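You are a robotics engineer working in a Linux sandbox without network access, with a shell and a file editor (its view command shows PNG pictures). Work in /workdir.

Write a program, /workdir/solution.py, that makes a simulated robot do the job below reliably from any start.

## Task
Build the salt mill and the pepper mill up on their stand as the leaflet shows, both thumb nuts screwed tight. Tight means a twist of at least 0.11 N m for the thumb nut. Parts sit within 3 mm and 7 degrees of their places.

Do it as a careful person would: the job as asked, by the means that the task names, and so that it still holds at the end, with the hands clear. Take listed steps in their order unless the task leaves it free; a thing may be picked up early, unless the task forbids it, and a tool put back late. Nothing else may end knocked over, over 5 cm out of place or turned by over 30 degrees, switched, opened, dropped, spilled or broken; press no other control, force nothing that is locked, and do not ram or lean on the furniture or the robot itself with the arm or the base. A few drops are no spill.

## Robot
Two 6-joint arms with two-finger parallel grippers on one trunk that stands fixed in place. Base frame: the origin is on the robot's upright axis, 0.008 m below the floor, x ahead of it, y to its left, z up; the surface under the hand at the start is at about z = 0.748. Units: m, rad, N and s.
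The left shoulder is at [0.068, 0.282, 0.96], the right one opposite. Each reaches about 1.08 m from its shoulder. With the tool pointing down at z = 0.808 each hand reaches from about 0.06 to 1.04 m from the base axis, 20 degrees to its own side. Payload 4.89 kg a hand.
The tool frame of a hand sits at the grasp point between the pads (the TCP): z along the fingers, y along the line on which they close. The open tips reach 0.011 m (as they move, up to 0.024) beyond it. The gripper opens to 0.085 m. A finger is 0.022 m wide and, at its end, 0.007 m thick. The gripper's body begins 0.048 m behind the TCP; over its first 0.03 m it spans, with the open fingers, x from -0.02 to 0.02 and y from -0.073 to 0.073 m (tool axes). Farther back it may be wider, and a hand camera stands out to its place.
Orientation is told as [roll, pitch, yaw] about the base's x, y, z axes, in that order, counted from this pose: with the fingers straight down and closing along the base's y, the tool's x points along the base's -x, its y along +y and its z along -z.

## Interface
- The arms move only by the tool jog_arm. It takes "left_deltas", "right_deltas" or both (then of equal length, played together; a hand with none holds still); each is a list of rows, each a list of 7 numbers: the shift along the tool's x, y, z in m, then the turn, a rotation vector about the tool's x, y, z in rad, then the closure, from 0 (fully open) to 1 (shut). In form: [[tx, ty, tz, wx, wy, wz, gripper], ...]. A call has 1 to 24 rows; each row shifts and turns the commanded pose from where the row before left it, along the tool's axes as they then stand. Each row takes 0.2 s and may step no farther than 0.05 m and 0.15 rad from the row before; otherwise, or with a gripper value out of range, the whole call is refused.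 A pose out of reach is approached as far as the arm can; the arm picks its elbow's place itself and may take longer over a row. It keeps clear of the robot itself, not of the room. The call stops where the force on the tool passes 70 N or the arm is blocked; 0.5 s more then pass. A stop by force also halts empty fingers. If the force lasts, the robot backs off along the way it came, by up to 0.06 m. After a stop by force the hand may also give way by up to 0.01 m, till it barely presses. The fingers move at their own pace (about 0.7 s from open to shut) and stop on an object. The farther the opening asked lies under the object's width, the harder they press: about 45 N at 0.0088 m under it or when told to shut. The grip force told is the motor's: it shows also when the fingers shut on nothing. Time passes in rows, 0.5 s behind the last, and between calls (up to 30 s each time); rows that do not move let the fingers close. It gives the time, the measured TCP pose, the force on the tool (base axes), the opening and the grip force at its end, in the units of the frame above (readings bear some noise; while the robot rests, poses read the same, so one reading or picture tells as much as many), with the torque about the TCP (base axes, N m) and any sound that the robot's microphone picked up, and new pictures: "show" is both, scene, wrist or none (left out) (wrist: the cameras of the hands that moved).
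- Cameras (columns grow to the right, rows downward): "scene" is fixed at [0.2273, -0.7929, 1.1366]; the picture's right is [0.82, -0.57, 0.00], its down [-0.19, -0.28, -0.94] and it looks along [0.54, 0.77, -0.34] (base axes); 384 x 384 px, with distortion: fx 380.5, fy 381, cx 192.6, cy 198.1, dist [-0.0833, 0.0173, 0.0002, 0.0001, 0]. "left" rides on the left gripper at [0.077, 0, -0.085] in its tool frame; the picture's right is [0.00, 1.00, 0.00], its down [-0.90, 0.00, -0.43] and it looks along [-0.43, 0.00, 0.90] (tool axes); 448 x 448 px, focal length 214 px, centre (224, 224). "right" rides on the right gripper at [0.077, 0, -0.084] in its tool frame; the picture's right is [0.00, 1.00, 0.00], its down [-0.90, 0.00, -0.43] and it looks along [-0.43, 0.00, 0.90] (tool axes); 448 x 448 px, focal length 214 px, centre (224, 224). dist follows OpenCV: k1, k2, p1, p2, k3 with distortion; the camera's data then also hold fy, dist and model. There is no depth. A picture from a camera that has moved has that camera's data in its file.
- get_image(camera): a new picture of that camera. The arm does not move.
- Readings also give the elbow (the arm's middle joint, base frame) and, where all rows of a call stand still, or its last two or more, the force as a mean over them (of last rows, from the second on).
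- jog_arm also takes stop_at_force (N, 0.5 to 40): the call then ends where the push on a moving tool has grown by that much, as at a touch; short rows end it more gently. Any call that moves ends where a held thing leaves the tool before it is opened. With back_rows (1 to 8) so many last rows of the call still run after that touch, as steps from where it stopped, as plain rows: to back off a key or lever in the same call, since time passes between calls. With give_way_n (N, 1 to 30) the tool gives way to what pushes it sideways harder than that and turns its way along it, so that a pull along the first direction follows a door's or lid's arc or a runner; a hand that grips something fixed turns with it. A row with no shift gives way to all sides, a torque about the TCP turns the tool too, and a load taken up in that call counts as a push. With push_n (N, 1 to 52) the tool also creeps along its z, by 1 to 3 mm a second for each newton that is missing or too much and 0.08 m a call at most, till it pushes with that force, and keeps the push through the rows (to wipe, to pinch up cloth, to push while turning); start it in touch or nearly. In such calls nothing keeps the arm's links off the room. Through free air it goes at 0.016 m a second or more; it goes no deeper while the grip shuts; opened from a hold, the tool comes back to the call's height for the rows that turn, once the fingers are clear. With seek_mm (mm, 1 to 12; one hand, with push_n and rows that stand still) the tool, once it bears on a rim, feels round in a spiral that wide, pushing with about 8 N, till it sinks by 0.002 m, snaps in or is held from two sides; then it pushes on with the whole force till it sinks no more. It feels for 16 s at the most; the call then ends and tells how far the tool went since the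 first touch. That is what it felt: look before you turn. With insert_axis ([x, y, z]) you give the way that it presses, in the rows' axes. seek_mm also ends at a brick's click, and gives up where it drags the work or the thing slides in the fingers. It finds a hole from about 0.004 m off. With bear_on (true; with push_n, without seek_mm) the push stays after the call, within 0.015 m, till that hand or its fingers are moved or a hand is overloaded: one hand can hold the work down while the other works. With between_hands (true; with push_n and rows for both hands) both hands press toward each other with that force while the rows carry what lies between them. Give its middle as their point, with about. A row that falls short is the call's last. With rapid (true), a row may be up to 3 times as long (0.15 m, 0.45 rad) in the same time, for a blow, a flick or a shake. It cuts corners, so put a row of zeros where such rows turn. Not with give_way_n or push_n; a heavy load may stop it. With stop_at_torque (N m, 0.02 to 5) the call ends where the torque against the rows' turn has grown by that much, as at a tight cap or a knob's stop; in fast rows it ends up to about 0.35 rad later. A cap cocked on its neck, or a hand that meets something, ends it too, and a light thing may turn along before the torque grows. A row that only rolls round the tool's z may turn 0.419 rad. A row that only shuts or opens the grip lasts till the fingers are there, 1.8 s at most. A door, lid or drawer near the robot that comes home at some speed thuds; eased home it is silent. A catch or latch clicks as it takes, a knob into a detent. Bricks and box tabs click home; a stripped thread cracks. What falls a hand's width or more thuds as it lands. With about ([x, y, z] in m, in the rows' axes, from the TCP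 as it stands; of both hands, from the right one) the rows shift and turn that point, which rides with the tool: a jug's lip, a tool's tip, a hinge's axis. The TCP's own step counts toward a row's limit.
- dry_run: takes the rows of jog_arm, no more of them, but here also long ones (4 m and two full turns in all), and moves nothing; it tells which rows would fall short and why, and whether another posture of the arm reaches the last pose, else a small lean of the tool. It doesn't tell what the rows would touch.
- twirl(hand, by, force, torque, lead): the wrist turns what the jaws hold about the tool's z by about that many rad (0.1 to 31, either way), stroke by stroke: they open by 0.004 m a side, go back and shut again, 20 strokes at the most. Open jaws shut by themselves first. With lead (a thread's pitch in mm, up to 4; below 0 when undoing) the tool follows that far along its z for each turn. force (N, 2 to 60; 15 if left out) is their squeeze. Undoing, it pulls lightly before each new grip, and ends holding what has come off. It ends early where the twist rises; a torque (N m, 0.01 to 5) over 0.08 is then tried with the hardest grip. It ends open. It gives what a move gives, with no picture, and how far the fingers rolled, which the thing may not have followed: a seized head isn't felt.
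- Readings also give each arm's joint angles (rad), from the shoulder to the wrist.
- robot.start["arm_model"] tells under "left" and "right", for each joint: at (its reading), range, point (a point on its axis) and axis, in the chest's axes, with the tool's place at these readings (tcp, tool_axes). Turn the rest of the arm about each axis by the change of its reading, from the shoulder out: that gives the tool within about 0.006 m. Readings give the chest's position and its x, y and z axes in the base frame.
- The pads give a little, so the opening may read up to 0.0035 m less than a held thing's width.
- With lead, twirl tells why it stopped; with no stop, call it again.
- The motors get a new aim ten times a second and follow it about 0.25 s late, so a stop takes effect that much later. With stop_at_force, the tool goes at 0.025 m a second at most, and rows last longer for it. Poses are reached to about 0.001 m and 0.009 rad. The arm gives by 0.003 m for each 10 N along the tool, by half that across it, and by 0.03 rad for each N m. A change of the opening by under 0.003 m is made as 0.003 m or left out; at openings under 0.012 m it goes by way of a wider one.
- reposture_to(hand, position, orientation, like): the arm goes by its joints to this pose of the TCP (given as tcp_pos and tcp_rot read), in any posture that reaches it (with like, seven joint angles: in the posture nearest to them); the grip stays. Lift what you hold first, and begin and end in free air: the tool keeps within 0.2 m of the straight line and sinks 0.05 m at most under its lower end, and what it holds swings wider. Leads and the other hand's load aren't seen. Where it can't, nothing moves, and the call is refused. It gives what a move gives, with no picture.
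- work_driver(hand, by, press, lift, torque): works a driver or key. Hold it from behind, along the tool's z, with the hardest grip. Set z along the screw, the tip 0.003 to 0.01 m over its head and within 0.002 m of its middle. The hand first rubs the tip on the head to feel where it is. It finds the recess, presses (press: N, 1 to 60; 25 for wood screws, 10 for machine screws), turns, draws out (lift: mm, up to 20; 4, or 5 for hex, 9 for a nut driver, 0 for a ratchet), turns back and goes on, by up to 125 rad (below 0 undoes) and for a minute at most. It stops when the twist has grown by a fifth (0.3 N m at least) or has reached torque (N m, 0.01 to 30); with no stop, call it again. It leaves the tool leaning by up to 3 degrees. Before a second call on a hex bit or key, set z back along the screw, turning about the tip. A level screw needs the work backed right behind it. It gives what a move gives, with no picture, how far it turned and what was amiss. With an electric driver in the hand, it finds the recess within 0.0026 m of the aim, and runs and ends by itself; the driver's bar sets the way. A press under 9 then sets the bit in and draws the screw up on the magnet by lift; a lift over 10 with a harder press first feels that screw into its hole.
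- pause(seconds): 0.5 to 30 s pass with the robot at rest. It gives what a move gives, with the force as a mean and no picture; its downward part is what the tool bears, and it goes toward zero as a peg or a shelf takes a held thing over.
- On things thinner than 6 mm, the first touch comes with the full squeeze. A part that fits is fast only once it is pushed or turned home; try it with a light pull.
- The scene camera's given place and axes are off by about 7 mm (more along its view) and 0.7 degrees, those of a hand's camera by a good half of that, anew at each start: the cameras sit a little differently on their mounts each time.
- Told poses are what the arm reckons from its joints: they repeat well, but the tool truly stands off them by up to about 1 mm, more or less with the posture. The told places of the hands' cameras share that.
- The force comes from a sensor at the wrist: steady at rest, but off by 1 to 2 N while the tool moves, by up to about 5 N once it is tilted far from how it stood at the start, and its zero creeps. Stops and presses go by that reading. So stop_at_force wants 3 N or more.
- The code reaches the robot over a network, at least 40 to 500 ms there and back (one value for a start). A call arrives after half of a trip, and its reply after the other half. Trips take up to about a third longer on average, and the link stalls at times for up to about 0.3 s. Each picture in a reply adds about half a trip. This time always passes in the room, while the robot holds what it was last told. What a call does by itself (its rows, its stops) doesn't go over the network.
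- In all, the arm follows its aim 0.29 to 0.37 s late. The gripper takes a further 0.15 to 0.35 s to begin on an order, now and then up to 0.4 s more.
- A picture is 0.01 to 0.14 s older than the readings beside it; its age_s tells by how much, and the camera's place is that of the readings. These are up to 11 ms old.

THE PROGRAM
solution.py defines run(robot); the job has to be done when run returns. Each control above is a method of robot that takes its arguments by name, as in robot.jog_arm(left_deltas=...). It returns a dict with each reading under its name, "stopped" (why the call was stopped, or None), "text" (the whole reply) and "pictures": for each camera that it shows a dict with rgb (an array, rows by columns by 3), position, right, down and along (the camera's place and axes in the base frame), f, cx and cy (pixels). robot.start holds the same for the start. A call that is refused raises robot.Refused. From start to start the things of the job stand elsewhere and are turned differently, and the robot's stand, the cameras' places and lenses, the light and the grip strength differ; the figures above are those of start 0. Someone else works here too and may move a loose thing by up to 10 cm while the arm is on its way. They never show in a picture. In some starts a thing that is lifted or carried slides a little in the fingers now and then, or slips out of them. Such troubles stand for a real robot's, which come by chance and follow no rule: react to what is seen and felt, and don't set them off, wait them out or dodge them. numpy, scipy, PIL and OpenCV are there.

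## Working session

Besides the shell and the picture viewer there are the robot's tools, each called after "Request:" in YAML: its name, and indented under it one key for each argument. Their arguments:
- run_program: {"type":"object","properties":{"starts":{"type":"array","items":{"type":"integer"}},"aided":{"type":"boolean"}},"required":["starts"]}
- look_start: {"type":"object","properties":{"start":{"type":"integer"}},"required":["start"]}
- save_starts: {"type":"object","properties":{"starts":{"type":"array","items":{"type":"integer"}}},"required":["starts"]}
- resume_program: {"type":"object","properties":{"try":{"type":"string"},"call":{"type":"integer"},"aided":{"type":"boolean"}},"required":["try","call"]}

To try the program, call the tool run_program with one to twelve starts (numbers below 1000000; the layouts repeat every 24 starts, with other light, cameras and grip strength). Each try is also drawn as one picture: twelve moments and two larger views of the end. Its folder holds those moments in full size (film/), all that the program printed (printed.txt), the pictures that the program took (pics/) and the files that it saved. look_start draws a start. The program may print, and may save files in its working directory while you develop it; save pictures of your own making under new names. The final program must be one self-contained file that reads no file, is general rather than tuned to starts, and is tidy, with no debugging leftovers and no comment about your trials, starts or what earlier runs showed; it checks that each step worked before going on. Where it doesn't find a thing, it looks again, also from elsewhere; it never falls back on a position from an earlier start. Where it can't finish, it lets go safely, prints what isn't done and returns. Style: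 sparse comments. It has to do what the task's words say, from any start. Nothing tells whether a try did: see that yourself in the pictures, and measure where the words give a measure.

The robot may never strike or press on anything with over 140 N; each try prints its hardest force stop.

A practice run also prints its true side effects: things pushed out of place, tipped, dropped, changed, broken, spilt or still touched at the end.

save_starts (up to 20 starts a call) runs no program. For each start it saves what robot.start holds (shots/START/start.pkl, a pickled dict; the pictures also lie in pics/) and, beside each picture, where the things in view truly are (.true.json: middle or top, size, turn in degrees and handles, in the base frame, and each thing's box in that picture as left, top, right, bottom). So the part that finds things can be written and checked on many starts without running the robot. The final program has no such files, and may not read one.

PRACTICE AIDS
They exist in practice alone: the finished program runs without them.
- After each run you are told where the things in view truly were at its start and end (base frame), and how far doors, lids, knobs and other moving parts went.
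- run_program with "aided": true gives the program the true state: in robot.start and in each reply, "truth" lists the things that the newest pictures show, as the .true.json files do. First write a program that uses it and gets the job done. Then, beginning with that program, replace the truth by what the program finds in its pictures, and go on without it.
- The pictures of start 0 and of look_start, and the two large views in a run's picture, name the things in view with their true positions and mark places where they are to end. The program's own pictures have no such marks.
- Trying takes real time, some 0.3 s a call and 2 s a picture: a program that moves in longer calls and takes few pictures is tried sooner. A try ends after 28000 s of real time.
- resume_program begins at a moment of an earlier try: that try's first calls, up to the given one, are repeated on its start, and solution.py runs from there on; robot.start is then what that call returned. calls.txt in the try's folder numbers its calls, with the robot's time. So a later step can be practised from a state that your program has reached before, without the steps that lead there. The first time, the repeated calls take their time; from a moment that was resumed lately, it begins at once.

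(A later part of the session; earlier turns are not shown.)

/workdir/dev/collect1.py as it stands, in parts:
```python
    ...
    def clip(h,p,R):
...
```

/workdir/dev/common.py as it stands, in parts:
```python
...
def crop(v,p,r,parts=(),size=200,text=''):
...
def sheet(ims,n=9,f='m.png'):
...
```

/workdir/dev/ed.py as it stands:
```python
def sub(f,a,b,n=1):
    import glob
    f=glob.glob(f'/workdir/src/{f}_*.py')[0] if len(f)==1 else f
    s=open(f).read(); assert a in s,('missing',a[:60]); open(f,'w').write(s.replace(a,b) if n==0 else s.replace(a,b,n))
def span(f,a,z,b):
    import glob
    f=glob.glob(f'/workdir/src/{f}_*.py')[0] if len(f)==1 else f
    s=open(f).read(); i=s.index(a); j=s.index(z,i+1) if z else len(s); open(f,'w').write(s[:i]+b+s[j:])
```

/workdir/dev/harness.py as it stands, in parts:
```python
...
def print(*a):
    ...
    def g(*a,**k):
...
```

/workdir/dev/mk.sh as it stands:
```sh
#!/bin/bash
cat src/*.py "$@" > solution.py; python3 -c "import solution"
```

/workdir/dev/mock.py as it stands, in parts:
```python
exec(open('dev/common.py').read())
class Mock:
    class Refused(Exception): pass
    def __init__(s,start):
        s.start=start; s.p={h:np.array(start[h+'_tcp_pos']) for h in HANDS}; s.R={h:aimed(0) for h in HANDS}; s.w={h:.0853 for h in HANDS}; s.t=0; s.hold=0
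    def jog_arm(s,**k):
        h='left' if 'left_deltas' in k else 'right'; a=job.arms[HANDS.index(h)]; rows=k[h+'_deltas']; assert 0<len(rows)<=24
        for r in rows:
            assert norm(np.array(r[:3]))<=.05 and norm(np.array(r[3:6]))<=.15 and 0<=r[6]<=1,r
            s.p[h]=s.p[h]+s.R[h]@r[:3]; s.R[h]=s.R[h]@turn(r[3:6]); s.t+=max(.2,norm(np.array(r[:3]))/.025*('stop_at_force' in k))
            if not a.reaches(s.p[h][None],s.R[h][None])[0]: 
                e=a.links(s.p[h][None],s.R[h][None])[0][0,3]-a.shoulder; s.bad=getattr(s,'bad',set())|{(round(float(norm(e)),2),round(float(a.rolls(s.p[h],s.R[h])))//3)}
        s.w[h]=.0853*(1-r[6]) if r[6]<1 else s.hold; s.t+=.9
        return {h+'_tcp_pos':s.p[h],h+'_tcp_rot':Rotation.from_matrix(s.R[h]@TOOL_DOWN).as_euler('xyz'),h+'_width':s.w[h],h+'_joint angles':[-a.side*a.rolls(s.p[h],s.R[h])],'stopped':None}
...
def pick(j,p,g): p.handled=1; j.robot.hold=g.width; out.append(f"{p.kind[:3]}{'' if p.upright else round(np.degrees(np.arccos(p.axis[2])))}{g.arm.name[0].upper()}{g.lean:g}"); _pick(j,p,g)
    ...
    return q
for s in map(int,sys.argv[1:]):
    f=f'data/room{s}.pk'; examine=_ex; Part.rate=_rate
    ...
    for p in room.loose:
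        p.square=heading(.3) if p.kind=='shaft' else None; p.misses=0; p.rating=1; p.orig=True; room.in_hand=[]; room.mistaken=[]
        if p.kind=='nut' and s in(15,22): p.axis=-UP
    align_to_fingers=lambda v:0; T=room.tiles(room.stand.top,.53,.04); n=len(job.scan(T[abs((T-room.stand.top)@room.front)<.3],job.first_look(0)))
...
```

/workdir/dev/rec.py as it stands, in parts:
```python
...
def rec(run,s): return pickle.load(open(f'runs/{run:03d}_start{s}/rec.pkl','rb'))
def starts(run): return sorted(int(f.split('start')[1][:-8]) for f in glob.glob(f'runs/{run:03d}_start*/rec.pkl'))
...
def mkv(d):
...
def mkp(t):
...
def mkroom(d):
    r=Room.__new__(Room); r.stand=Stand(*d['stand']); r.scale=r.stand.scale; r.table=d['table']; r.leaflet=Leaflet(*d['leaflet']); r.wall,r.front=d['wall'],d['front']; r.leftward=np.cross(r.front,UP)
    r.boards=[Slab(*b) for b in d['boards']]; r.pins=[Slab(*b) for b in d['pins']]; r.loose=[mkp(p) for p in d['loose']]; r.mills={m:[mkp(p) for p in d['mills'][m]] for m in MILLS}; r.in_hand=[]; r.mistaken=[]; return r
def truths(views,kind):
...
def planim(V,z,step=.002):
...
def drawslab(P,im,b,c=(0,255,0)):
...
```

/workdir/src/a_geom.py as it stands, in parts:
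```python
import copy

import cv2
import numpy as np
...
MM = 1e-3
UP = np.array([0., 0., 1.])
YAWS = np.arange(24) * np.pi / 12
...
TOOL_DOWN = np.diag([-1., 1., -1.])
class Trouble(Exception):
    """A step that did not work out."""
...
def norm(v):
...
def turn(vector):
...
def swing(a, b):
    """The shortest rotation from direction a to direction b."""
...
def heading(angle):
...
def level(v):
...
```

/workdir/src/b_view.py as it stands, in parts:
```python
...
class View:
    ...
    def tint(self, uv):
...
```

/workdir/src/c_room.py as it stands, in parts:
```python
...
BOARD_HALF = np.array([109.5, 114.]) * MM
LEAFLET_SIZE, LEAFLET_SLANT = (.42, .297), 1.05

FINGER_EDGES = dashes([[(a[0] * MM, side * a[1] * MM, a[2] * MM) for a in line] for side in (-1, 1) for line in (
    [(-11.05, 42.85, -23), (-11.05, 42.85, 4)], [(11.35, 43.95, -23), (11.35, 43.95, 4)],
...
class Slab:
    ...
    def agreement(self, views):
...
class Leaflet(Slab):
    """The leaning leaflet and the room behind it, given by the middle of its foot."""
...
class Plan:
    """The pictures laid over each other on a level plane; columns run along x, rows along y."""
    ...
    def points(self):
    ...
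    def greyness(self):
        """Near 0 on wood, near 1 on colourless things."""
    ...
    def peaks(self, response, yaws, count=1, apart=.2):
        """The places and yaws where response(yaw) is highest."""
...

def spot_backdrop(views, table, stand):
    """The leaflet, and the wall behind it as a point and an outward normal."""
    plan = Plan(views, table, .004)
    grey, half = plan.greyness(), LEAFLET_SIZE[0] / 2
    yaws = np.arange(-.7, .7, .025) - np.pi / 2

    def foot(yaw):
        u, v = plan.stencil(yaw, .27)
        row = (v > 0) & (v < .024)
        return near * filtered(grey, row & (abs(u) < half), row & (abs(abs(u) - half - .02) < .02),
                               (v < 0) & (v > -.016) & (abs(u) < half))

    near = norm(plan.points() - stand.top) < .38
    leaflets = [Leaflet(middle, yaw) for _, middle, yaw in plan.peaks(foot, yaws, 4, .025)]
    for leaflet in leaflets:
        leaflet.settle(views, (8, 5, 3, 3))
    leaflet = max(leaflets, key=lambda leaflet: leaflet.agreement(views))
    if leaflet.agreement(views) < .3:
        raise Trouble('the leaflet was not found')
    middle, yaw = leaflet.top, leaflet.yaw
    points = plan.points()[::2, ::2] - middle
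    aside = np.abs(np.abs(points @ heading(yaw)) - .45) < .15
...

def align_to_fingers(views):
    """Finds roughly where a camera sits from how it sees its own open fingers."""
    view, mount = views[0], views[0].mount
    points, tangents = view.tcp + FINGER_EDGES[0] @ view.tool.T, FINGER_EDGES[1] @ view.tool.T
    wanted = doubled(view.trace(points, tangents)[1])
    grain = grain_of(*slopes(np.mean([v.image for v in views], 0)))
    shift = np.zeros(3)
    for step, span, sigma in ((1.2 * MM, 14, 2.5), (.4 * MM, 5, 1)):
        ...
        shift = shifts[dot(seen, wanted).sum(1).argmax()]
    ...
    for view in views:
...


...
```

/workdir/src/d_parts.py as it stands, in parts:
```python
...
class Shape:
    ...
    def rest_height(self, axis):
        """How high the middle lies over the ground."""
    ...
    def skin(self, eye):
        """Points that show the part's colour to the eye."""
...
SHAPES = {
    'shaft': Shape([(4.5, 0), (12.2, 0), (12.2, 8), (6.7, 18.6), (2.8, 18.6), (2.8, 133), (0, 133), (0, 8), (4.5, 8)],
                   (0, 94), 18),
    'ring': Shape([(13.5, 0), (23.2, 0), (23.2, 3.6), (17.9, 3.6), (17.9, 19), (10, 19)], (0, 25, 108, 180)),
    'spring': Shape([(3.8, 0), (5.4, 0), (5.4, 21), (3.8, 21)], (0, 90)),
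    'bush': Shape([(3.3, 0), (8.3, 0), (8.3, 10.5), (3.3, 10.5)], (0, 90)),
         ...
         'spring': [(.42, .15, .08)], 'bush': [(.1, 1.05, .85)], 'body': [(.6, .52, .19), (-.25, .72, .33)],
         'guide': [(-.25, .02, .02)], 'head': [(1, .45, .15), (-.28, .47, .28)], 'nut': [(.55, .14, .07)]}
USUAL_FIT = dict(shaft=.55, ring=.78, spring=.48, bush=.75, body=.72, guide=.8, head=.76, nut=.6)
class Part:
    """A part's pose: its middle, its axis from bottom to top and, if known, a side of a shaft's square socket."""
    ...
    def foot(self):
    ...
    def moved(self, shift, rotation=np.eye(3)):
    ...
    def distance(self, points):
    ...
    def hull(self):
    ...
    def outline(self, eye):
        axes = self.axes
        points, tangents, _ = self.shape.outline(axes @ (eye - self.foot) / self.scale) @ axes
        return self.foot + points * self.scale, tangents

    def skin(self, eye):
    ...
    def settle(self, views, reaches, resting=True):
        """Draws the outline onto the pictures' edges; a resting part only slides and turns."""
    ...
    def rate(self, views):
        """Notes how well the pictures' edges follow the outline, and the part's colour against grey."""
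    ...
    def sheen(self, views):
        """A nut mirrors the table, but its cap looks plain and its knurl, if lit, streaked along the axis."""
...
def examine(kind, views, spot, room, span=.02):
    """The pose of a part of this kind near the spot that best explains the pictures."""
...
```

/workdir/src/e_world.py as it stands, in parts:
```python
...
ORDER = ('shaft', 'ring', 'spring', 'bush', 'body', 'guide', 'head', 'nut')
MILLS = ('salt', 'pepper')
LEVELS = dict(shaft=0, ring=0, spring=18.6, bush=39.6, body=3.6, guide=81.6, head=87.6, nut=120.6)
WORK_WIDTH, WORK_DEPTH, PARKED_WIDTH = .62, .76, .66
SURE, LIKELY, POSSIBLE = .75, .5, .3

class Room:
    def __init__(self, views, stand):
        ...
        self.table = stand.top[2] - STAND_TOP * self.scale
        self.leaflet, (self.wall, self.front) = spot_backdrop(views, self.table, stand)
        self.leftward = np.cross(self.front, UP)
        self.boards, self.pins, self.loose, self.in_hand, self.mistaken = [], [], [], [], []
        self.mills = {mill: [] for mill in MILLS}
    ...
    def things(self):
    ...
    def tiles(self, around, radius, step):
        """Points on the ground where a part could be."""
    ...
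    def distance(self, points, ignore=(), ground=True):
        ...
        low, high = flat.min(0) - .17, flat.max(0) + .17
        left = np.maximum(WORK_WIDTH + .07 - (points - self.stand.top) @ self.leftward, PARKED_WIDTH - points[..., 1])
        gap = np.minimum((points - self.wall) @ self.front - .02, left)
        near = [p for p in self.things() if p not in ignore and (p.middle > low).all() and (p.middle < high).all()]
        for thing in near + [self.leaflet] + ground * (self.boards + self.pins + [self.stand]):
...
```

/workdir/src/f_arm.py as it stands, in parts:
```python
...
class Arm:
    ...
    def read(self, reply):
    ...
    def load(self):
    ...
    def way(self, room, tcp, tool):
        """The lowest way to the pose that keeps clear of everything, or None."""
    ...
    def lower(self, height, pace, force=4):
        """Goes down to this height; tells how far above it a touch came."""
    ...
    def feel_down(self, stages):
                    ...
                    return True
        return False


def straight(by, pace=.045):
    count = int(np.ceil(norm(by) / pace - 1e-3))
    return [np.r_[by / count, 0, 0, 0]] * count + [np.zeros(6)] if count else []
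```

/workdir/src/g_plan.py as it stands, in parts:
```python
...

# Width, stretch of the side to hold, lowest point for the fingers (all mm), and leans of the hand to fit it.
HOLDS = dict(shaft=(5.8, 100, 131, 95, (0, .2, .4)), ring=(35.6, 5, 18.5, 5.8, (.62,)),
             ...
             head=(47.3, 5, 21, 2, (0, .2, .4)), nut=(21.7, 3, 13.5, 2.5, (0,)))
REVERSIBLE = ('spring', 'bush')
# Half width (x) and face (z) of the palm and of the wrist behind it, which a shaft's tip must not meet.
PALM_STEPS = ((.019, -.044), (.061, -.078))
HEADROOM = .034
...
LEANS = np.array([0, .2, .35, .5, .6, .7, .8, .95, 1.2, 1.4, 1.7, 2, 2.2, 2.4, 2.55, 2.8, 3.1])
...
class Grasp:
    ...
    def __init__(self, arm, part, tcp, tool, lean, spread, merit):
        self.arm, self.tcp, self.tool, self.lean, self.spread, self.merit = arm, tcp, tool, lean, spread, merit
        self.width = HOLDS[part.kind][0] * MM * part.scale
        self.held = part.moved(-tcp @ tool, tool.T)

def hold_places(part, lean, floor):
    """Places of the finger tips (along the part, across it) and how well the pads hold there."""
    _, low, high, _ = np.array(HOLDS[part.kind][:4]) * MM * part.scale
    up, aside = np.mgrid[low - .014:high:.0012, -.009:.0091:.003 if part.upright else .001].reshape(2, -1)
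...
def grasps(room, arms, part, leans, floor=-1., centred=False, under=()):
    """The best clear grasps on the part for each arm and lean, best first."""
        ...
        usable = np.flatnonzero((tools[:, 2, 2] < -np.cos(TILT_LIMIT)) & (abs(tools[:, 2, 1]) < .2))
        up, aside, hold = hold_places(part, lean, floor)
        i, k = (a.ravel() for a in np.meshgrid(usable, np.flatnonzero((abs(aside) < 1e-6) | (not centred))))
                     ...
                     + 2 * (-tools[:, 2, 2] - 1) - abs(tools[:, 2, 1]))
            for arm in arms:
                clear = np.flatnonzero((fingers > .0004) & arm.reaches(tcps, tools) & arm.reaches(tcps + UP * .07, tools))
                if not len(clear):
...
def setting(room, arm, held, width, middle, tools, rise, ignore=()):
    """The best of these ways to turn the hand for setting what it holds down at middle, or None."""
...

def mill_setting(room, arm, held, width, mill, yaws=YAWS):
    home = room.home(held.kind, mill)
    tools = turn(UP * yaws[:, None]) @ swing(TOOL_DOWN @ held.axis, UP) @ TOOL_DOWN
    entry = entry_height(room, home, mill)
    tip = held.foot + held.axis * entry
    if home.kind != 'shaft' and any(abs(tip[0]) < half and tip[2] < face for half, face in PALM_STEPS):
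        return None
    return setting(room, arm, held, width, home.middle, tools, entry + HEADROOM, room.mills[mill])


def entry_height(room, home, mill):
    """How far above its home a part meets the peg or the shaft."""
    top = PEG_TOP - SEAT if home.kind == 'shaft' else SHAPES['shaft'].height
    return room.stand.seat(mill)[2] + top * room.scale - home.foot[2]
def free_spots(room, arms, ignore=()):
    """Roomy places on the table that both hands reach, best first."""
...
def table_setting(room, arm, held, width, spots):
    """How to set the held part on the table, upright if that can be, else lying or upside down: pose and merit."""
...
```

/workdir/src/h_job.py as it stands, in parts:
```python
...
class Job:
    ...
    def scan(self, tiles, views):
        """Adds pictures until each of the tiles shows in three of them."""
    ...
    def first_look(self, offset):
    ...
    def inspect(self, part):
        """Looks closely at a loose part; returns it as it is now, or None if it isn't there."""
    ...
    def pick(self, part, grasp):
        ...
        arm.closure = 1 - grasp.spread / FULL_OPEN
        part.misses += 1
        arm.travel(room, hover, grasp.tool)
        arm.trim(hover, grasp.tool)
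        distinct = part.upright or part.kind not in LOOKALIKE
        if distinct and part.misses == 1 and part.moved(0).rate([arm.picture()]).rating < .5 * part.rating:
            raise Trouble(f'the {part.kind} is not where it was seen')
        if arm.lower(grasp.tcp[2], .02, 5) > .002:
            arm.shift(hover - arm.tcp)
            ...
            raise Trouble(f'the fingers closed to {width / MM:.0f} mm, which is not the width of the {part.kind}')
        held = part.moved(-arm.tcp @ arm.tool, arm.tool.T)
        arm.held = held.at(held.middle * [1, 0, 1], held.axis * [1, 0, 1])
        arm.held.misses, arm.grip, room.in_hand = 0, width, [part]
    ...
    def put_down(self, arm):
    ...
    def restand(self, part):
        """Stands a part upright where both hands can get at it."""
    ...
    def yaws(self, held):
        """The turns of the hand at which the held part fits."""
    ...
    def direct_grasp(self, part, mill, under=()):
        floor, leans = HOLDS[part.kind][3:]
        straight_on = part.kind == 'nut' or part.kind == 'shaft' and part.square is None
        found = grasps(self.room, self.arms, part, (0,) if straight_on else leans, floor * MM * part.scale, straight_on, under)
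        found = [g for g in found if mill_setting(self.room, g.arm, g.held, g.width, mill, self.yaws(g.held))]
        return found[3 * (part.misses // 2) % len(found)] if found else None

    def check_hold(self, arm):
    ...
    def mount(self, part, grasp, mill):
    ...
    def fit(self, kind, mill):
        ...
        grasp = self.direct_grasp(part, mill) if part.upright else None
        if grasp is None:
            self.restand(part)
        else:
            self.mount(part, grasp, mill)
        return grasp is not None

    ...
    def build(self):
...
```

View /workdir/m.png

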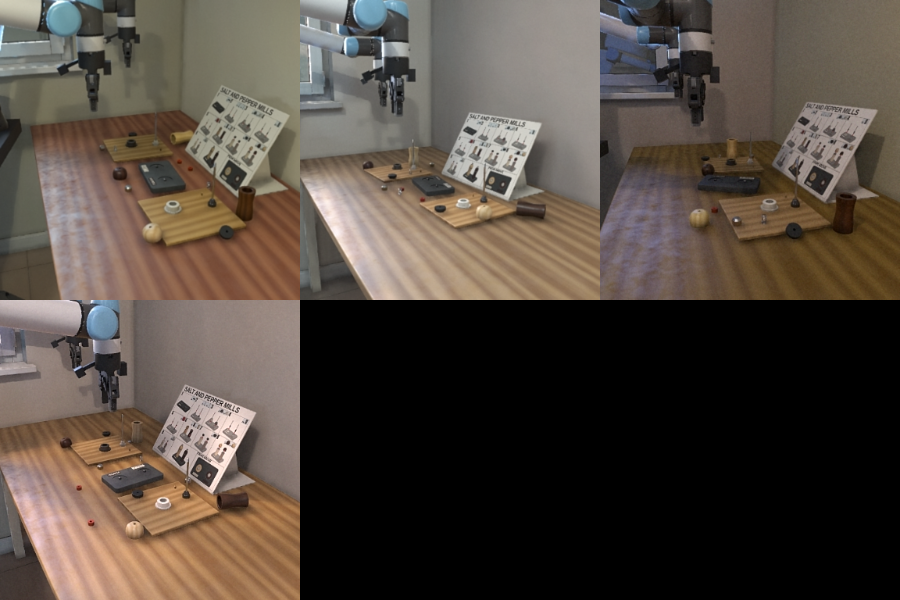

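```bash
cd /workdir && export OMP_NUM_THREADS=1 && cat > dev/x5.py <<'E'
exec(open('dev/rec.py').read())
seen=set(); ims=[]
for run in (18,17,16):
  for s in starts(run):
    if s%24 in seen: continue
    seen.add(s%24); R=rec(run,s); c=[r for r in R if r[0]=='candidates'][0]; V=[mkv(d) for d in c[2]]; room=mkroom(c[4]); del R
    plan=Plan(V,room.table,.004); grey=plan.greyness(); P=plan.points(); depth=(P-room.wall)@room.front; m=(depth>.1)&(depth<.6)
    band=np.clip((P[m]-room.leaflet.top)@room.leftward/.01,0,110).astype(int)
    mean=np.bincount(band,grey[m],111)/np.maximum(np.bincount(band,minlength=111),1); rise=mean[50:110]-mean[48:108]; d=.01*(49+rise.argmax())
    w=room.leaflet.top+room.leftward*d
    print(s%24,f'{d:.2f} rise{rise.max():.2f} yaw{np.degrees(np.arctan2(-room.front[1],-room.front[0])):.0f} stand{(w-room.stand.top)@room.leftward:.2f} shoulder{(w-[.06,.42,0])@room.leftward:.2f} rest{(w-[.33,.38,0])@room.leftward:.2f} look{(w-[.68,.42,0])@room.leftward:.2f} depth{-room.wall@room.front:.2f}',flush=True)
E
python3 dev/x5.py | sort -n; python3 - <<'E'
import pickle,numpy as np
d=pickle.load(open('/workdir/shots/17/start.pkl','rb'))
for j in d['arm_model']['left']['joints'] if 'joints' in d['arm_model']['left'] else [d['arm_model']['left']]: print(j)
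print(d['left_elbow'],d['left_tcp_pos'])
E
```

```text
0 0.75 rise0.79 yaw7 stand0.75 shoulder0.15 rest0.23 look0.23 depth1.13
1 0.92 rise0.60 yaw-3 stand0.88 shoulder0.51 rest0.53 look0.48 depth1.04
2 0.72 rise0.66 yaw-14 stand0.73 shoulder0.37 rest0.35 look0.22 depth1.16
3 0.75 rise0.73 yaw13 stand0.74 shoulder0.16 rest0.26 look0.30 depth1.13
4 0.71 rise0.65 yaw-11 stand0.79 shoulder0.39 rest0.38 look0.27 depth1.10
5 0.70 rise0.68 yaw-4 stand0.73 shoulder0.34 rest0.36 look0.29 depth1.05
6 0.78 rise0.59 yaw3 stand0.74 shoulder0.28 rest0.33 look0.31 depth1.05
7 0.80 rise0.60 yaw13 stand0.75 shoulder0.17 rest0.27 look0.31 depth1.14
8 0.75 rise0.55 yaw6 stand0.75 shoulder0.24 rest0.30 look0.30 depth1.06
9 0.77 rise0.42 yaw17 stand0.75 shoulder0.15 rest0.27 look0.33 depth1.21
10 0.79 rise0.78 yaw-7 stand0.75 shoulder0.38 rest0.39 look0.30 depth1.06
11 0.71 rise0.79 yaw-11 stand0.74 shoulder0.40 rest0.39 look0.28 depth1.12
12 0.71 rise0.70 yaw-4 stand0.73 shoulder0.30 rest0.32 look0.25 depth1.12
13 0.68 rise0.06 yaw11 stand0.70 shoulder0.39 rest0.48 look0.51 depth1.08
14 0.79 rise0.65 yaw-4 stand0.76 shoulder0.38 rest0.40 look0.33 depth1.10
15 0.76 rise0.14 yaw4 stand0.75 shoulder0.38 rest0.44 look0.43 depth1.05
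16 0.75 rise0.43 yaw-13 stand0.74 shoulder0.47 rest0.45 look0.33 depth1.10
17 0.73 rise0.75 yaw-1 stand0.73 shoulder0.25 rest0.28 look0.23 depth1.05
18 0.79 rise0.66 yaw9 stand0.78 shoulder0.20 rest0.28 look0.30 depth1.08
19 0.71 rise0.69 yaw-4 stand0.74 shoulder0.32 rest0.34 look0.27 depth1.16
20 0.73 rise0.69 yaw3 stand0.74 shoulder0.24 rest0.29 look0.27 depth1.03
21 0.73 rise0.25 yaw1 stand0.75 shoulder0.39 rest0.44 look0.41 depth1.08
23 0.80 rise0.29 yaw20 stand0.73 shoulder0.14 rest0.27 look0.35 depth1.17
{'at': [0.08849, 0.13369, 0.0, 1.73451, 1.8682, 1.57115, 0.08849], 'range': [[-2.96706, 2.96706], [-1.65806, 1.95477], [0.0, 0.0], [0.03491, 2.86234], [-1.15192, 4.76475], [-2.96706, 2.96706], [-3.05433, 3.05433]], 'point': [[0.06, 0.42, 0.0], [0.0478, 0.2825, 0.0], [0.0478, 0.2825, 0.0], [0.1158, 0.408, 0.4212], [0.4892, 0.3749, 0.3063], [0.4779, 0.2484, 0.3063], [0.5775, 0.2396, 0.2063]], 'axis': [[0.0, 0.0, -1.0], [0.0884, 0.9961, 0.0], [0.0, 0.0, 0.0], [0.0884, 0.9961, 0.0], [-0.0884, -0.9961, 0.0], [0.9961, -0.0884, -0.0001], [0.0001, -0.0003, 1.0]], 'slides': [False, False, False, False, False, False, False], 'tcp': [0.5775, 0.2396, 0.0643], 'tool_axes': [[-1.0, 0.0, 0.0001], [0.0, 1.0, 0.0003], [-0.0001, 0.0003, -1.0]]}
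[0.1162, 0.4081, 1.3809] [0.5775, 0.2395, 1.0244]
```

```bash
cd /workdir && export OMP_NUM_THREADS=1 && awk '/FIT nut pepper/{f=1} f' runs/018_start34/log.txt | grep -v spring | cut -c1-130 | head -40 | grep -E "pick|examine [34]|gripped|touch"; cat > dev/x6.py <<'E'
exec(open('dev/rec.py').read())
R=[r for r in rec(18,34) if r[0]=='examine' and r[1]=='nut' and len(r[2])==4]
ims=[]
for r in R[1:3]:
    V=[mkv(d) for d in r[2]]; room=mkroom(r[4]); p=mkp(r[5]).rate(V); t=min(truths(V,'nut'),key=lambda t:norm(t['centre']-p.middle))
    L=[Part('nut',np.r_[t['centre'][:2],room.table+.0108*room.scale],heading(a),room.scale).settle(V,(4,3,2)).rate(V) for a in YAWS]; q=max(L,key=lambda p:p.rating)
    print(V[0].t,p.axis,p.fit,p.rating,p.sheen(V),'|',q.axis,q.fit,q.rating,q.sheen(V),q.tint,t['tilt'])
    for v in V: ims+=[crop(v,p.middle,.016,(),130),crop(v,p.middle,.016,(q,),130)]
sheet(ims,8)
E
python3 dev/x6.py
```

```text
1114   examine 3 nut[800.8  51.2 748.9] tilt130 r1.11 b0.56 | thumb err[ 0.8  1.2 -0.1] tilt131
1114   pick left lean 2.0 tilt 0.27 merit 1.09 held [ 1.1  0.  18.1]
1126   gripped w 0.0
1137     touch 4.6 [-143.6  -63.8 -143. ]
1149   examine 3 nut[534.5 -34.5 745.9] tilt180 r0.67 b0.43 | thumb err[ 1.5  0.5 -2.1] tilt88
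1155   examine 4 nut[534.7 -34.7 745.9] tilt180 r0.65 b0.42 | thumb err[ 1.7  0.3 -2.1] tilt88
1155   pick left lean 2.2 tilt 0.94 merit 0.07 held [-4.9  0.  21.5]
1189   examine 3 nut[530.8 -35.4 745.9] tilt180 r0.69 b0.46 | thumb err[ 0.8 -1.4 -2.1] tilt88
1193   examine 4 nut[530.9 -35.3 745.9] tilt180 r0.62 b0.49 | thumb err[ 0.9 -1.3 -2.1] tilt88
1193   pick left lean 2.2 tilt 0.94 merit 0.06 held [-4.9  0.  21.5]
1217   gripped w 0.5
1226     touch 4.4 [-143.2  -63.1 -142.8]
1239   examine 3 nut[531.6 -36.3 745.9] tilt0 r1.11 b0.58 | thumb err[ 1.6  0.7 -0.1] tilt0
1239   pick left lean 0 tilt 0.0 merit 1.34 held [ 0.  -0.  18.1]
1248   gripped w -0.4
1260     touch 8.0 [0.2 0.8 7. ]
1180.6 [ 0. -0. -1.] 0.3995919555538069 0.6159865925896781 0.0 | [0.32 0.95 0.  ] 0.3961021967917908 0.5531508692553446 0.14765774806019988 [0.46 0.4  0.18] 88
```

View /workdir/m.png

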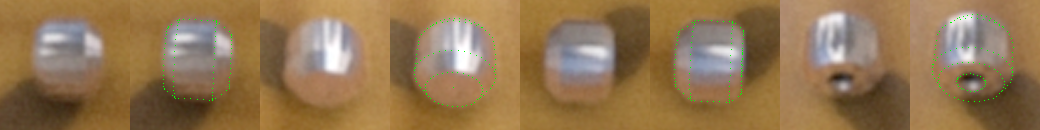

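```bash
cd /workdir && export OMP_NUM_THREADS=1 && PYTHONPATH=dev python3 - <<'E'
from ed import *
sub('d',"""        axes = self.axes
        return self.foot + self.shape.skin(axes @ (eye - self.foot) / self.scale) @ axes * self.scale
""","""        axes = self.axes
        points = self.foot + self.shape.skin(axes @ (eye - self.foot) / self.scale) @ axes * self.scale
        return points[points[:, 2] >= np.median(points[:, 2]) - 1e-6] if self.kind == 'nut' else points
""")
span('c',"def spot_backdrop","    def foot(yaw):",'''def spot_leaflet(plan, grey, stand):
    half = LEAFLET_SIZE[0] / 2

''')
span('c',"    leaflets = [Leaflet(middle","def align_to_fingers",'''    leaflets = [Leaflet(middle, yaw) for _, middle, yaw in plan.peaks(foot, ROOM_YAWS - np.pi / 2, 4, .025)]
    for leaflet in leaflets:
        leaflet.settle(plan.views, (8, 5, 3, 3))
    leaflet = max(leaflets, key=lambda leaflet: leaflet.agreement(plan.views))
    if leaflet.agreement(plan.views) < .3:
        raise Trouble('the leaflet was not found')
    return leaflet


def table_edge(distances, grey, nearest, farthest):
    """How sharply, and at what distance, wood gives way to wall."""
    count = round((farthest - nearest) / .01)
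    band = np.clip((distances - nearest) / .01, -1, count).astype(int) + 1
    mean = (np.bincount(band, grey, count + 2) / np.maximum(np.bincount(band, minlength=count + 2), 1))[1:-1]
    rise = mean[2:] - mean[:-2]
    return rise.max(), nearest + .01 * (1 + rise.argmax())


def spot_walls(plan, grey, middle):
    """The corner of the back wall and the left wall, and the back wall's outward normal."""
    points, grey, edges = plan.points()[::2, ::2] - middle, grey[::2, ::2], []
    for front in -heading(ROOM_YAWS):
        beside = abs(abs(points @ np.cross(front, UP)) - .45) < .15
        edges.append((*table_edge(-points[beside] @ front, grey[beside], .08, .4), front))
    _, back, front = max(edges, key=lambda edge: edge[0])
    before = abs(points @ front + back - .35) < .25
    sharpness, side = table_edge(points[before] @ np.cross(front, UP), grey[before], .6, 1.1)
    return middle - front * back + np.cross(front, UP) * (side if sharpness > .2 else SEEN_WIDTH), front


''')
sub('c',"LEAFLET_SIZE, LEAFLET_SLANT = (.42, .297), 1.05\n","LEAFLET_SIZE, LEAFLET_SLANT = (.42, .297), 1.05\nROOM_YAWS, SEEN_WIDTH = np.arange(-.7, .7, .025), .7\n")
sub('e',"""        self.leaflet, (self.wall, self.front) = spot_backdrop(views, self.table, stand)
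""","""        plan = Plan(views, self.table, .004)
        grey = plan.greyness()
        self.leaflet = spot_leaflet(plan, grey, stand)
        self.wall, self.front = spot_walls(plan, grey, self.leaflet.top)
""")
sub('e',"WORK_WIDTH, WORK_DEPTH, PARKED_WIDTH = .62, .76, .66\n","WORK_WIDTH, WORK_DEPTH = .68, .76\nSILL_WIDTH, SILL_HEIGHT, SILL_START = .06, .29, .62\n")
sub('e',"""        left = np.maximum(WORK_WIDTH + .07 - (points - self.stand.top) @ self.leftward, PARKED_WIDTH - points[..., 1])
        gap = np.minimum((points - self.wall) @ self.front - .02, left)
""","""        back, side = (points - self.wall) @ self.front, (self.wall - points) @ self.leftward
        sill = np.maximum.reduce([side - SILL_WIDTH, points[..., 2] - self.table - SILL_HEIGHT, SILL_START - back])
        gap = np.minimum.reduce([back, side, sill]) - .02
""")
sub('e',"self.boards, self.pins, self.loose, self.in_hand, self.mistaken = [], [], [], [], []","self.boards, self.pins, self.loose, self.in_hand = [], [], [], []\n        self.mistaken, self.failed_grasps = [], []")
sub('g',"""            for arm in arms:
                clear =""","""            for failed in room.failed_grasps:
                merit -= 1.5 * (norm(tcps - failed.tcp) < .03) * ((tools * failed.tool).sum((1, 2)) > 2.75)
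            for arm in arms:
                clear =""")
sub('h',"""        if arm.lower(grasp.tcp[2], .02, 5) > .002:""","""        room.failed_grasps.append(grasp)
        if arm.lower(grasp.tcp[2], .02, 5) > .002:""")
sub('h',"""        held = part.moved(-arm.tcp @ arm.tool, arm.tool.T)
""","""        room.failed_grasps.clear()
        held = part.moved(-arm.tcp @ arm.tool, arm.tool.T)
""")
# palm check only when planning
span('g',"def mill_setting(","def entry_height",'''def mill_setting(room, arm, held, width, mill, yaws=YAWS):
    home = room.home(held.kind, mill)
    tools = turn(UP * yaws[:, None]) @ swing(TOOL_DOWN @ held.axis, UP) @ TOOL_DOWN
    return setting(room, arm, held, width, home.middle, tools, entry_height(room, home, mill) + HEADROOM, room.mills[mill])


def clears_palm(room, held, mill):
    """Whether the shaft's tip stays clear of the hand when the held part is home."""
    tip = held.foot + held.axis * entry_height(room, room.home(held.kind, mill), mill)
    return held.kind == 'shaft' or not any(abs(tip[0]) < half and tip[2] < face for half, face in PALM_STEPS)


''')
sub('h',"""        found = [g for g in found if mill_setting(self.room, g.arm, g.held, g.width, mill, self.yaws(g.held))]
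        return found[3 * (part.misses // 2) % len(found)] if found else None
""","""        return next((grasp for grasp in found if clears_palm(self.room, grasp.held, mill) and
                     mill_setting(self.room, grasp.arm, grasp.held, grasp.width, mill, self.yaws(grasp.held))), None)
""")
sub('g',"# Half width (x) and face (z) of the palm and of the wrist behind it, which a shaft's tip must not meet.","# Half width (x) and face (z) of the palm and of the wrist behind it.")
sub('dev/rec.py',"r.mistaken=[]; return r","r.mistaken=[]; r.failed_grasps=[]; return r")
sub('dev/mock.py',"room.mistaken=[]\n","room.mistaken=[]; room.failed_grasps=[]\n")
E
rm -f data/room*.pk
cat > dev/x7.py <<'E'
exec(open('dev/rec.py').read())
for run in map(int,sys.argv[1:]):
  for s in starts(run):
    R=[r for r in rec(run,s) if r[0]=='examine' and r[1]=='nut']
    for i,r in enumerate(R):
        if i+1<len(R) and len(R[i+1][2])>len(r[2]): continue
        V=[mkv(d) for d in r[2]]; room=mkroom(r[4]); spot=r[3]
        T=[t for t in truths(V,'nut') if norm(level(np.array(t['centre'])-spot))<.02]
        b=examine('nut',V,spot,room); o=mkp(r[5])
        print(run,s,T[0]['tilt'] if T else None,f'old{np.degrees(np.arccos(o.axis[2])):.0f} {o.rating:.2f} new{np.degrees(np.arccos(b.axis[2].clip(-1,1))):.0f} {b.rating:.2f}',b.tint,flush=True)
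E
(timeout 550 python3 dev/x7.py 16 17 > /tmp/x16.txt 2>&1 &) ; timeout 550 python3 dev/x7.py 18 > /tmp/x17.txt 2>&1; cat /tmp/x16.txt /tmp/x17.txt | sort -k3,3 | paste - - 
```

```text
16 0 0 old0 1.12 new0 1.12 [0.42 0.04 0.03]	16 0 0 old0 1.15 new0 1.12 [0.37 0.11 0.06]
16 19 0 old0 1.09 new0 1.09 [0.53 0.15 0.05]	16 2 0 old0 0.96 new0 0.96 [0.32 0.15 0.06]
16 2 0 old0 0.98 new0 0.98 [0.6  0.15 0.07]	16 2 0 old0 1.05 new0 0.91 [0.92 0.05 0.03]
16 2 0 old0 1.10 new0 0.90 [0.92 0.01 0.01]	17 25 0 old0 1.05 new0 1.05 [0.74 0.14 0.07]
17 27 0 old0 1.11 new0 1.10 [ 0.5  -0.05 -0.  ]	17 37 0 old0 1.00 new0 1.00 [0.44 0.08 0.03]
17 37 0 old0 1.14 new0 1.14 [0.46 0.02 0.01]	17 40 0 old0 1.04 new0 1.04 [0.44 0.13 0.06]
17 40 0 old0 1.09 new0 0.93 [ 0.5  -0.11 -0.04]	17 40 0 old0 1.09 new0 1.09 [0.35 0.14 0.06]
18 28 0 old0 1.12 new0 1.12 [0.65 0.09 0.05]	18 28 0 old0 1.16 new0 1.16 [0.68 0.03 0.04]
18 30 0 old0 1.16 new0 1.16 [0.51 0.09 0.05]	18 31 0 old0 1.07 new0 1.07 [0.54 0.13 0.06]
18 32 0 old0 1.13 new0 1.08 [ 0.99 -0.01  0.03]	18 32 0 old0 1.18 new0 1.18 [ 0.69 -0.01  0.03]
18 33 0 old0 0.89 new0 0.89 [0.62 0.02 0.01]	18 33 0 old0 0.97 new0 0.97 [0.39 0.09 0.03]
18 33 0 old0 1.08 new0 1.03 [ 0.48 -0.01 -0.01]	18 34 0 old0 1.11 new0 1.11 [0.58 0.04 0.02]
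18 36 0 old0 1.00 new0 1.00 [1.   0.09 0.04]	18 36 0 old0 1.19 new0 1.14 [ 0.71 -0.03  0.01]
18 36 0 old0 1.24 new0 1.24 [0.71 0.18 0.05]	18 38 0 old0 1.18 new0 1.18 [0.46 0.16 0.05]
18 43 0 old0 1.02 new0 0.87 [ 0.57 -0.16 -0.07]	18 43 0 old0 1.13 new0 1.13 [0.62 0.15 0.06]
18 43 0 old0 1.14 new0 1.14 [0.33 0.17 0.07]	18 43 0 old0 1.15 new0 1.15 [0.64 0.02 0.05]
18 44 0 old0 0.91 new0 0.91 [0.37 0.07 0.04]	18 44 0 old0 0.96 new0 0.90 [1.03 0.   0.01]
18 47 0 old0 1.20 new0 1.20 [0.51 0.13 0.04]	16 10 131 old130 0.85 new130 1.18 [0.41 0.13 0.05]
18 34 131 old130 1.11 new130 1.11 [0.81 0.16 0.07]	18 44 180 old180 0.90 new180 0.90 [0.51 0.03 0.04]
17 27 88 old90 0.64 new90 1.01 [0.56 0.16 0.04]	17 27 88 old90 0.80 new90 1.02 [0.47 0.21 0.08]
18 32 88 old90 0.70 new90 0.82 [0.56 0.13 0.06]	18 32 88 old90 0.89 new90 0.99 [0.65 0.09 0.05]
18 32 88 old90 0.90 new90 1.01 [0.63 0.07 0.04]	18 34 88 old180 0.62 new180 0.60 [ 0.64 -0.    0.01]
18 34 88 old180 0.65 new90 0.76 [0.5  0.02 0.02]	18 44 88 old90 0.85 new90 0.85 [0.4  0.06 0.05]
16 0 None old0 1.14 new0 1.12 [0.49 0.09 0.04]	16 0 None old0 1.17 new0 1.14 [0.52 0.09 0.04]
17 25 None old0 1.00 new0 1.00 [0.95 0.04 0.03]	17 27 None old0 1.08 new0 1.08 [0.61 0.16 0.06]
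18 30 None old0 1.13 new0 1.13 [0.7  0.12 0.07]	18 31 None old0 1.10 new0 1.10 [0.58 0.06 0.04]
18 31 None old180 1.03 new180 1.03 [0.63 0.07 0.05]	18 31 None old90 0.68 new90 0.86 [0.58 0.09 0.05]
18 32 None old0 1.18 new0 1.18 [0.78 0.08 0.03]	18 33 None old130 0.09 new130 -0.00 [-0.29  0.28  0.09]
18 34 None old0 1.03 new0 0.93 [ 0.64 -0.08 -0.03]	18 38 None old0 1.08 new0 1.08 [0.64 0.06 0.04]
18 43 None old130 -0.19 new115 -0.11 [0.23 0.24 0.11]	18 43 None old149 -0.27 new148 -0.51 [-0.37  0.56  0.25]
18 47 None old0 1.15 new0 1.15 [0.72 0.05 0.03]	
```

```bash
cd /workdir && export OMP_NUM_THREADS=1 && sed -i "s/'nut': \[(.55, .14, .07)\]/'nut': [(.58, .07, .04)]/" src/d_parts.py && dev/mk.sh dev/harness.py && cat > dev/mock2.py <<'E'
# planner-only replay on surveyed rooms of real runs: mock2.py run:start[:kind:tilt] ...
src=open('dev/mock.py').read(); exec(open('dev/rec.py').read()); exec(src[src.index('class Mock'):src.index('for s in map(int')])
start={k:v for k,v in pickle.load(open('shots/0/start.pkl','rb')).items() if k!='pictures'}
for a in sys.argv[1:]:
    a=a.split(':'); f=f'data/room{a[0]}_{a[1]}.pk'
    if not os.path.exists(f):
        R=rec(int(a[0]),int(a[1])); d=[r for r in R if r[0]=='fit'][0][4]; V=[mkv(x) for x in [r for r in R if r[0]=='candidates'][0][2]]
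        n=Room(V,mkroom(d).stand); d['wall'],d['front']=n.wall,n.front; pickle.dump(d,open(f,'wb')); del R,V
    room=mkroom(pickle.load(open(f,'rb'))); job=Job(Mock(start)); job.room=room; out=[]; t0=time.time(); rng=np.random.default_rng(int(a[1]))
    for p in room.loose:
        p.rating=1
        if len(a)>2 and p.kind==a[2]:
            t=np.radians(float(a[3])); p.axis=heading(rng.uniform(0,6.3))*np.sin(t)+UP*np.cos(t); p.square=None
            S=free_spots(room,job.arms,[p]); p.middle=S[rng.integers(len(S))]+UP*p.shape.rest_height(p.axis)*p.scale
    align_to_fingers=lambda v:0; T=room.tiles(room.stand.top,.53,.04); n=len(job.scan(T[abs((T-room.stand.top)@room.front)<.3],job.first_look(0)))
    examine=fake; Part.rate=lambda p,v:p; Job.feel_square=lambda j,arm,*x:setattr(arm.held,'square',np.array([0,1.,0])); Job.seek=lambda *x:False
    try: job.build()
    except Trouble as e: print('FAIL',e)
    print(':'.join(a),n,round(job.robot.t),round(time.time()-t0),f'side{(room.wall-room.stand.top)@room.leftward:.2f}',' '.join(o for o in out if o[3].isdigit()),flush=True)
E
(python3 dev/mock2.py 18:41 18:47 18:33 18:31 18:32 18:34 16:0 > /tmp/a.txt 2>&1 & python3 dev/mock2.py 17:27 17:37 17:39 17:35 18:28:shaft:94 18:30:ring:180 18:38:head:180 2>&1; wait; cat /tmp/a.txt) | uniq | cut -c1-220 | head -34
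```

```text
17:27 25 766 35 side0.74 bod90L1.7 bod90L-0.8 gui31R0 hea16R0
17:37 24 714 37 side0.72 bod90R1.7 bod90R-0.8 hea19L0
17:39 23 676 25 side0.69 bod90R1.7 bod90R-0.8
salt body: no hand can get at the body
salt body: what looked like a body cannot be picked up
salt body: a body was not found
FAIL the body of the salt mill could not be fitted
17:35 26 444 16 side0.74 
18:28:shaft:94 24 786 37 side0.79 sha94R0.95 sha94R0.95 gui11L0.2 hea28R0.2 hea25L0
18:30:ring:180 22 863 58 side0.74 rin180R-2.4 rin90R0.8 rin180R2.4 rin90R-0.8 gui42R-0.35 hea16R0
18:38:head:180 22 793 57 side0.76 gui34R-0.2 hea180L-2.4 hea90L0.8 hea180L-2.4 hea90L0.8
18:41 23 687 23 side0.73 bod90L-1.7 bod90L0.8
18:47 26 734 30 side0.73 bod90R-2.2 bod90R0.8 hea21L-0.2
salt spring: a spring was not found
FAIL the spring of the salt mill could not be fitted
18:33 26 223 6 side0.75 
18:31 25 770 46 side0.75 hea18R0 hea27L-0.2 nut180L-2.55 nut90L0.7
18:32 23 693 27 side0.75 bod90L-1.7 bod90L0.8
18:34 25 812 40 side0.75 bod90L-1.7 bod90L0.8 hea15L0 nut130L2 nut90L-1.2
Traceback (most recent call last):
  File "/workdir/dev/mock2.py", line 17, in <module>
    try: job.build()
         ~~~~~~~~~^^
  File "<string>", line 1794, in build
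  File "<string>", line 1781, in persist
  File "<string>", line 1726, in fit
  File "<string>", line 1614, in direct_grasp
  File "<string>", line 1250, in grasps
  File "<string>", line 1200, in __init__
  File "<string>", line 707, in moved
ValueError: matmul: Input operand 1 does not have enough dimensions (has 0, gufunc core with signature (n?,k),(k,m?)->(n?,m?) requires 1)
```

```bash
cd /workdir && export OMP_NUM_THREADS=1 && cat > dev/x8.py <<'E'
exec(open('dev/rec.py').read())
class Rb: start=pickle.load(open('shots/0/start.pkl','rb'))
room=mkroom(pickle.load(open('data/room17_35.pk','rb'))); job=Job(Rb); job.room=room
for p in room.loose:
    if p.kind=='body':
        print(p.middle,p.axis,p.rating,p.tint,'wall',(p.middle-room.wall)@room.front,'leaf',room.leaflet.distance(p.hull()).min())
room.loose=[p for p in room.loose if ORDER.index(p.kind)>=4]
p=max([p for p in room.loose if p.kind=='body'],key=lambda p:p.tint[0]); spots=free_spots(room,job.arms,[p])
G=grasps(room,job.arms,p,np.r_[LEANS,-LEANS[1:]]); print(sorted({(g.arm.name,g.lean) for g in G})); print([table_setting(room,g.arm,g.held,g.width,spots)[1] for g in G[:20]])
R=rec(17,35); V=[mkv(x) for x in [r for r in R if r[0]=='candidates'][0][2]]; P,im=planim(V,room.table+.02)
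for b in room.boards+[room.stand,room.leaflet]: drawslab(P,im,b)
cv2.imwrite('m.png',np.ascontiguousarray(im[130:760,50:470].transpose(1,0,2)[::-1,::-1]))
E
python3 dev/x8.py
```

```text
[0.99 0.19 0.77] [ 0.95 -0.3  -0.  ] 0.8771217252407169 [0.57 0.49 0.2 ] wall 0.18710976198981605 leaf 0.022382763100369966
[ 0.47 -0.24  0.77] [-0.95  0.31 -0.  ] 0.8571824345832759 [-0.33  0.39  0.28] wall 0.611480593449269 leaf 0.2928572266585444
[]
[]
```

View /workdir/m.png

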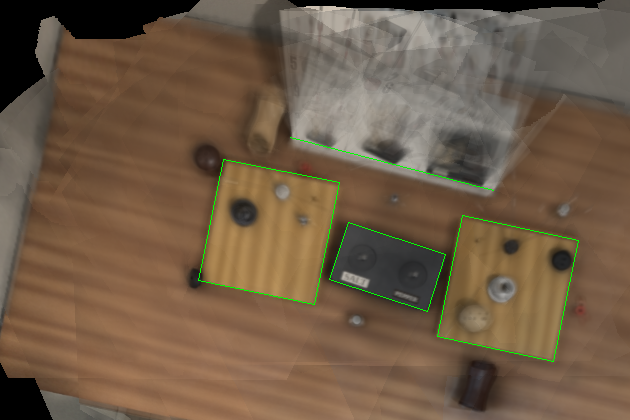

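```bash
cd /workdir && export OMP_NUM_THREADS=1 && PYTHONPATH=dev python3 - <<'E'
from ed import *
span('g',"# Width, stretch","REVERSIBLE","""# Width, stretches of the side to hold, lowest point for the fingers when fitting (all mm), and leans for fitting.
Hold = namedtuple('Hold', 'width stretches floor leans')
HOLDS = dict(shaft=Hold(5.8, [(100, 131), (35, 55)], 95, (0, .2, .4)), ring=Hold(35.6, [(5, 18.5)], 5.8, (.62,)),
             spring=Hold(11, [(2, 20)], 2, (.45, .55, .62)), bush=Hold(16.2, [(.5, 10.5)], -6, (.4, .5, .62)),
             body=Hold(45.8, [(74, 84), (2, 12)], 60, (0, .2, .4)), guide=Hold(35.3, [(6, 14)], 6.3, (0, .2, .4)),
             head=Hold(47.3, [(5, 21)], 2, (0, .2, .4)), nut=Hold(21.7, [(3, 13.5)], 2.5, (0,)))
""")
sub('a',"import copy\n","import copy\nfrom collections import namedtuple\n")
sub('g',"HOLDS[part.kind][0]","HOLDS[part.kind].width",0)
sub('g',"def hold_places(part, lean, floor):","def hold_places(part, stretch, lean, floor):")
sub('g',"_, low, high, _ = np.array(HOLDS[part.kind][:4]) * MM * part.scale","low, high = np.array(stretch) * MM * part.scale")
sub('g',"up, aside, hold = hold_places(part, lean, floor)","up, aside, hold = np.hstack([hold_places(part, stretch, lean, floor) for stretch in HOLDS[part.kind].stretches])")
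sub('h',"floor, leans = HOLDS[part.kind][3:]","_, _, floor, leans = HOLDS[part.kind]")
sub('h',"""        \"\"\"Stands a part upright where both hands can get at it.\"\"\"""","""        \"\"\"Stands a part upright where both hands can get at it; tells whether a hand could take it.\"\"\"""")
sub('h',"""            part.misses += 1
            raise Trouble(f'no hand can get at the {part.kind}')
        part.axis = twin.axis
        self.pick(part, grasp)
        self.put_down(grasp.arm)
""","""            return False
        part.axis = twin.axis
        self.pick(part, grasp)
        self.put_down(grasp.arm)
        return True

    def make_room(self, part):
        \"\"\"Moves aside the nearest loose part that may be in the hand's way.\"\"\"
        part.misses += 1
        gaps = {other: other.distance(part.hull()).min() - other.height / 2 for other in self.room.loose if other is not part}
        nearest = min(gaps, key=gaps.get, default=None)
        nearest = nearest and gaps[nearest] < .02 and self.inspect(nearest)
        if not (nearest and self.restand(nearest)):
            raise Trouble(f'no hand can get at the {part.kind}')
""")
sub('h',"""        if grasp is None:
            self.restand(part)
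        else:
            self.mount(part, grasp, mill)
""","""        if grasp:
            self.mount(part, grasp, mill)
        elif not self.restand(part):
            self.make_room(part)
""")
E
cat > dev/mc.py <<'E'
# random drop poses: is there any first move?
exec(open('dev/rec.py').read())
import collections
class Rb: start=pickle.load(open('shots/0/start.pkl','rb'))
rng=np.random.default_rng(int(sys.argv[1])); F=[f for f in glob.glob('data/room1[78]_*.pk')]; Job.pick=lambda *a:None; Job.put_down=lambda *a:None
C=collections.defaultdict(list); t0=time.time()
POSES=[('shaft',94),('ring',0),('ring',108),('ring',180),('spring',90),('bush',90),('bush',0),('body',90),('guide',0),('guide',180),('guide',42),('guide',90),('head',0),('head',180),('nut',0),('nut',90),('nut',180)]
while time.time()-t0<400:
  for k,t in POSES:
    room=mkroom(pickle.load(open(rng.choice(F),'rb'))); job=Job(Rb); job.room=room
    for m in MILLS: room.mills[m]=[room.home(q,m) for q in ORDER[:ORDER.index(k)]]
    room.loose=[p for p in room.loose if ORDER.index(p.kind)>ORDER.index(k)]
    T=room.tiles(room.stand.top,.45,.005); T=T[(T-room.wall)@room.front<.68]
    while 1:
        ax=heading(rng.uniform(0,6.3))*np.sin(np.radians(t))+UP*np.cos(np.radians(t)); g=T[rng.integers(len(T))]
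        p=Part(k,g+UP*SHAPES[k].rest_height(ax)*room.scale,ax,room.scale); p.rating=1
        pts=np.vstack([p.hull(),p.middle+p.axis*p.height*np.linspace(-.5,.5,20)[:,None]])
        if room.distance(pts).min()>-1e-4 and room.distance(pts,(),False).min()>0: break
    room.loose.append(p)
    ok=bool(p.upright and job.direct_grasp(p,'salt') or job.restand(p)); C[k,t].append(ok)
    if not ok: print('X',k,t,f'wall{(p.middle-room.wall)@room.front:.2f} leaf{room.leaflet.distance(pts).min():.3f} slab{min(abs(b.distance(p.middle*[1,1,0]+UP*.7)) for b in room.boards+[room.stand]):.3f} part{min([q.distance(pts).min() for q in room.things() if q is not p]):.3f} reach{min(norm(level(p.middle-a.shoulder)) for a in job.arms):.2f}')
print({k:f'{sum(v)}/{len(v)}' for k,v in C.items()})
E
python3 dev/mock2.py 17:35; (python3 dev/mc.py 1 > /tmp/a.txt 2>&1 & python3 dev/mc.py 2 > /tmp/b.txt 2>&1; wait; tail -qn1 /tmp/a.txt /tmp/b.txt; grep -h ^X /tmp/a.txt /tmp/b.txt | wc -l;  grep -h ^X /tmp/a.txt /tmp/b.txt | awk '{l=substr($5,5)+0; r=substr($8,6)+0; w=substr($4,5)+0; p=substr($7,5)+0; c=(r>.95||w<.1)?"far":(l<.05?"leaf":(p<.03?"part":"other")); n[c]++; if(c=="other")print} END{for(c in n)print c,n[c]}' | sort | head -40)
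```

```text
17:35 26 777 30 side0.74 bod90L1.7 bod90L-0.8 bod90R0.95 gui42L-0.35
{('shaft', 94): '8/9', ('ring', 0): '9/9', ('ring', 108): '8/9', ('ring', 180): '9/9', ('spring', 90): '8/9', ('bush', 90): '9/9', ('bush', 0): '8/9', ('body', 90): '9/9', ('guide', 0): '9/9', ('guide', 180): '9/9', ('guide', 42): '9/9', ('guide', 90): '9/9', ('head', 0): '9/9', ('head', 180): '9/9', ('nut', 0): '8/9', ('nut', 90): '9/9', ('nut', 180): '9/9'}
{('shaft', 94): '10/10', ('ring', 0): '10/10', ('ring', 108): '10/10', ('ring', 180): '9/10', ('spring', 90): '8/10', ('bush', 90): '8/10', ('bush', 0): '10/10', ('body', 90): '10/10', ('guide', 0): '10/10', ('guide', 180): '10/10', ('guide', 42): '10/10', ('guide', 90): '9/10', ('head', 0): '10/10', ('head', 180): '9/10', ('nut', 0): '10/10', ('nut', 90): '10/10', ('nut', 180): '10/10'}
12
far 6
leaf 3
part 3
```

```bash
cd /workdir && export OMP_NUM_THREADS=1 && dev/mk.sh dev/harness.py && (python3 dev/mock2.py 18:41 18:47 18:28:shaft:94 > /tmp/a.txt 2>&1 & python3 dev/mock2.py 17:27 17:37 18:32 2>&1; wait; cat /tmp/a.txt) | uniq | cut -c1-220 | head -20
```

```text
17:27 25 766 37 side0.74 bod90L1.7 bod90L-0.8 gui31R0 hea16R0
17:37 24 701 36 side0.72 bod90L2 bod90L-0.8 hea19L0
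18:32 23 693 27 side0.75 bod90L-1.7 bod90L0.8
18:41 23 678 25 side0.73 bod90R-2 bod90R-0.8
18:47 26 733 30 side0.73 bod90R-2 bod90R0.8 hea21L-0.2
18:28:shaft:94 24 784 38 side0.79 sha94R0.95 sha94R0.95 gui11L0.2 hea28R0.2 hea25L0
```

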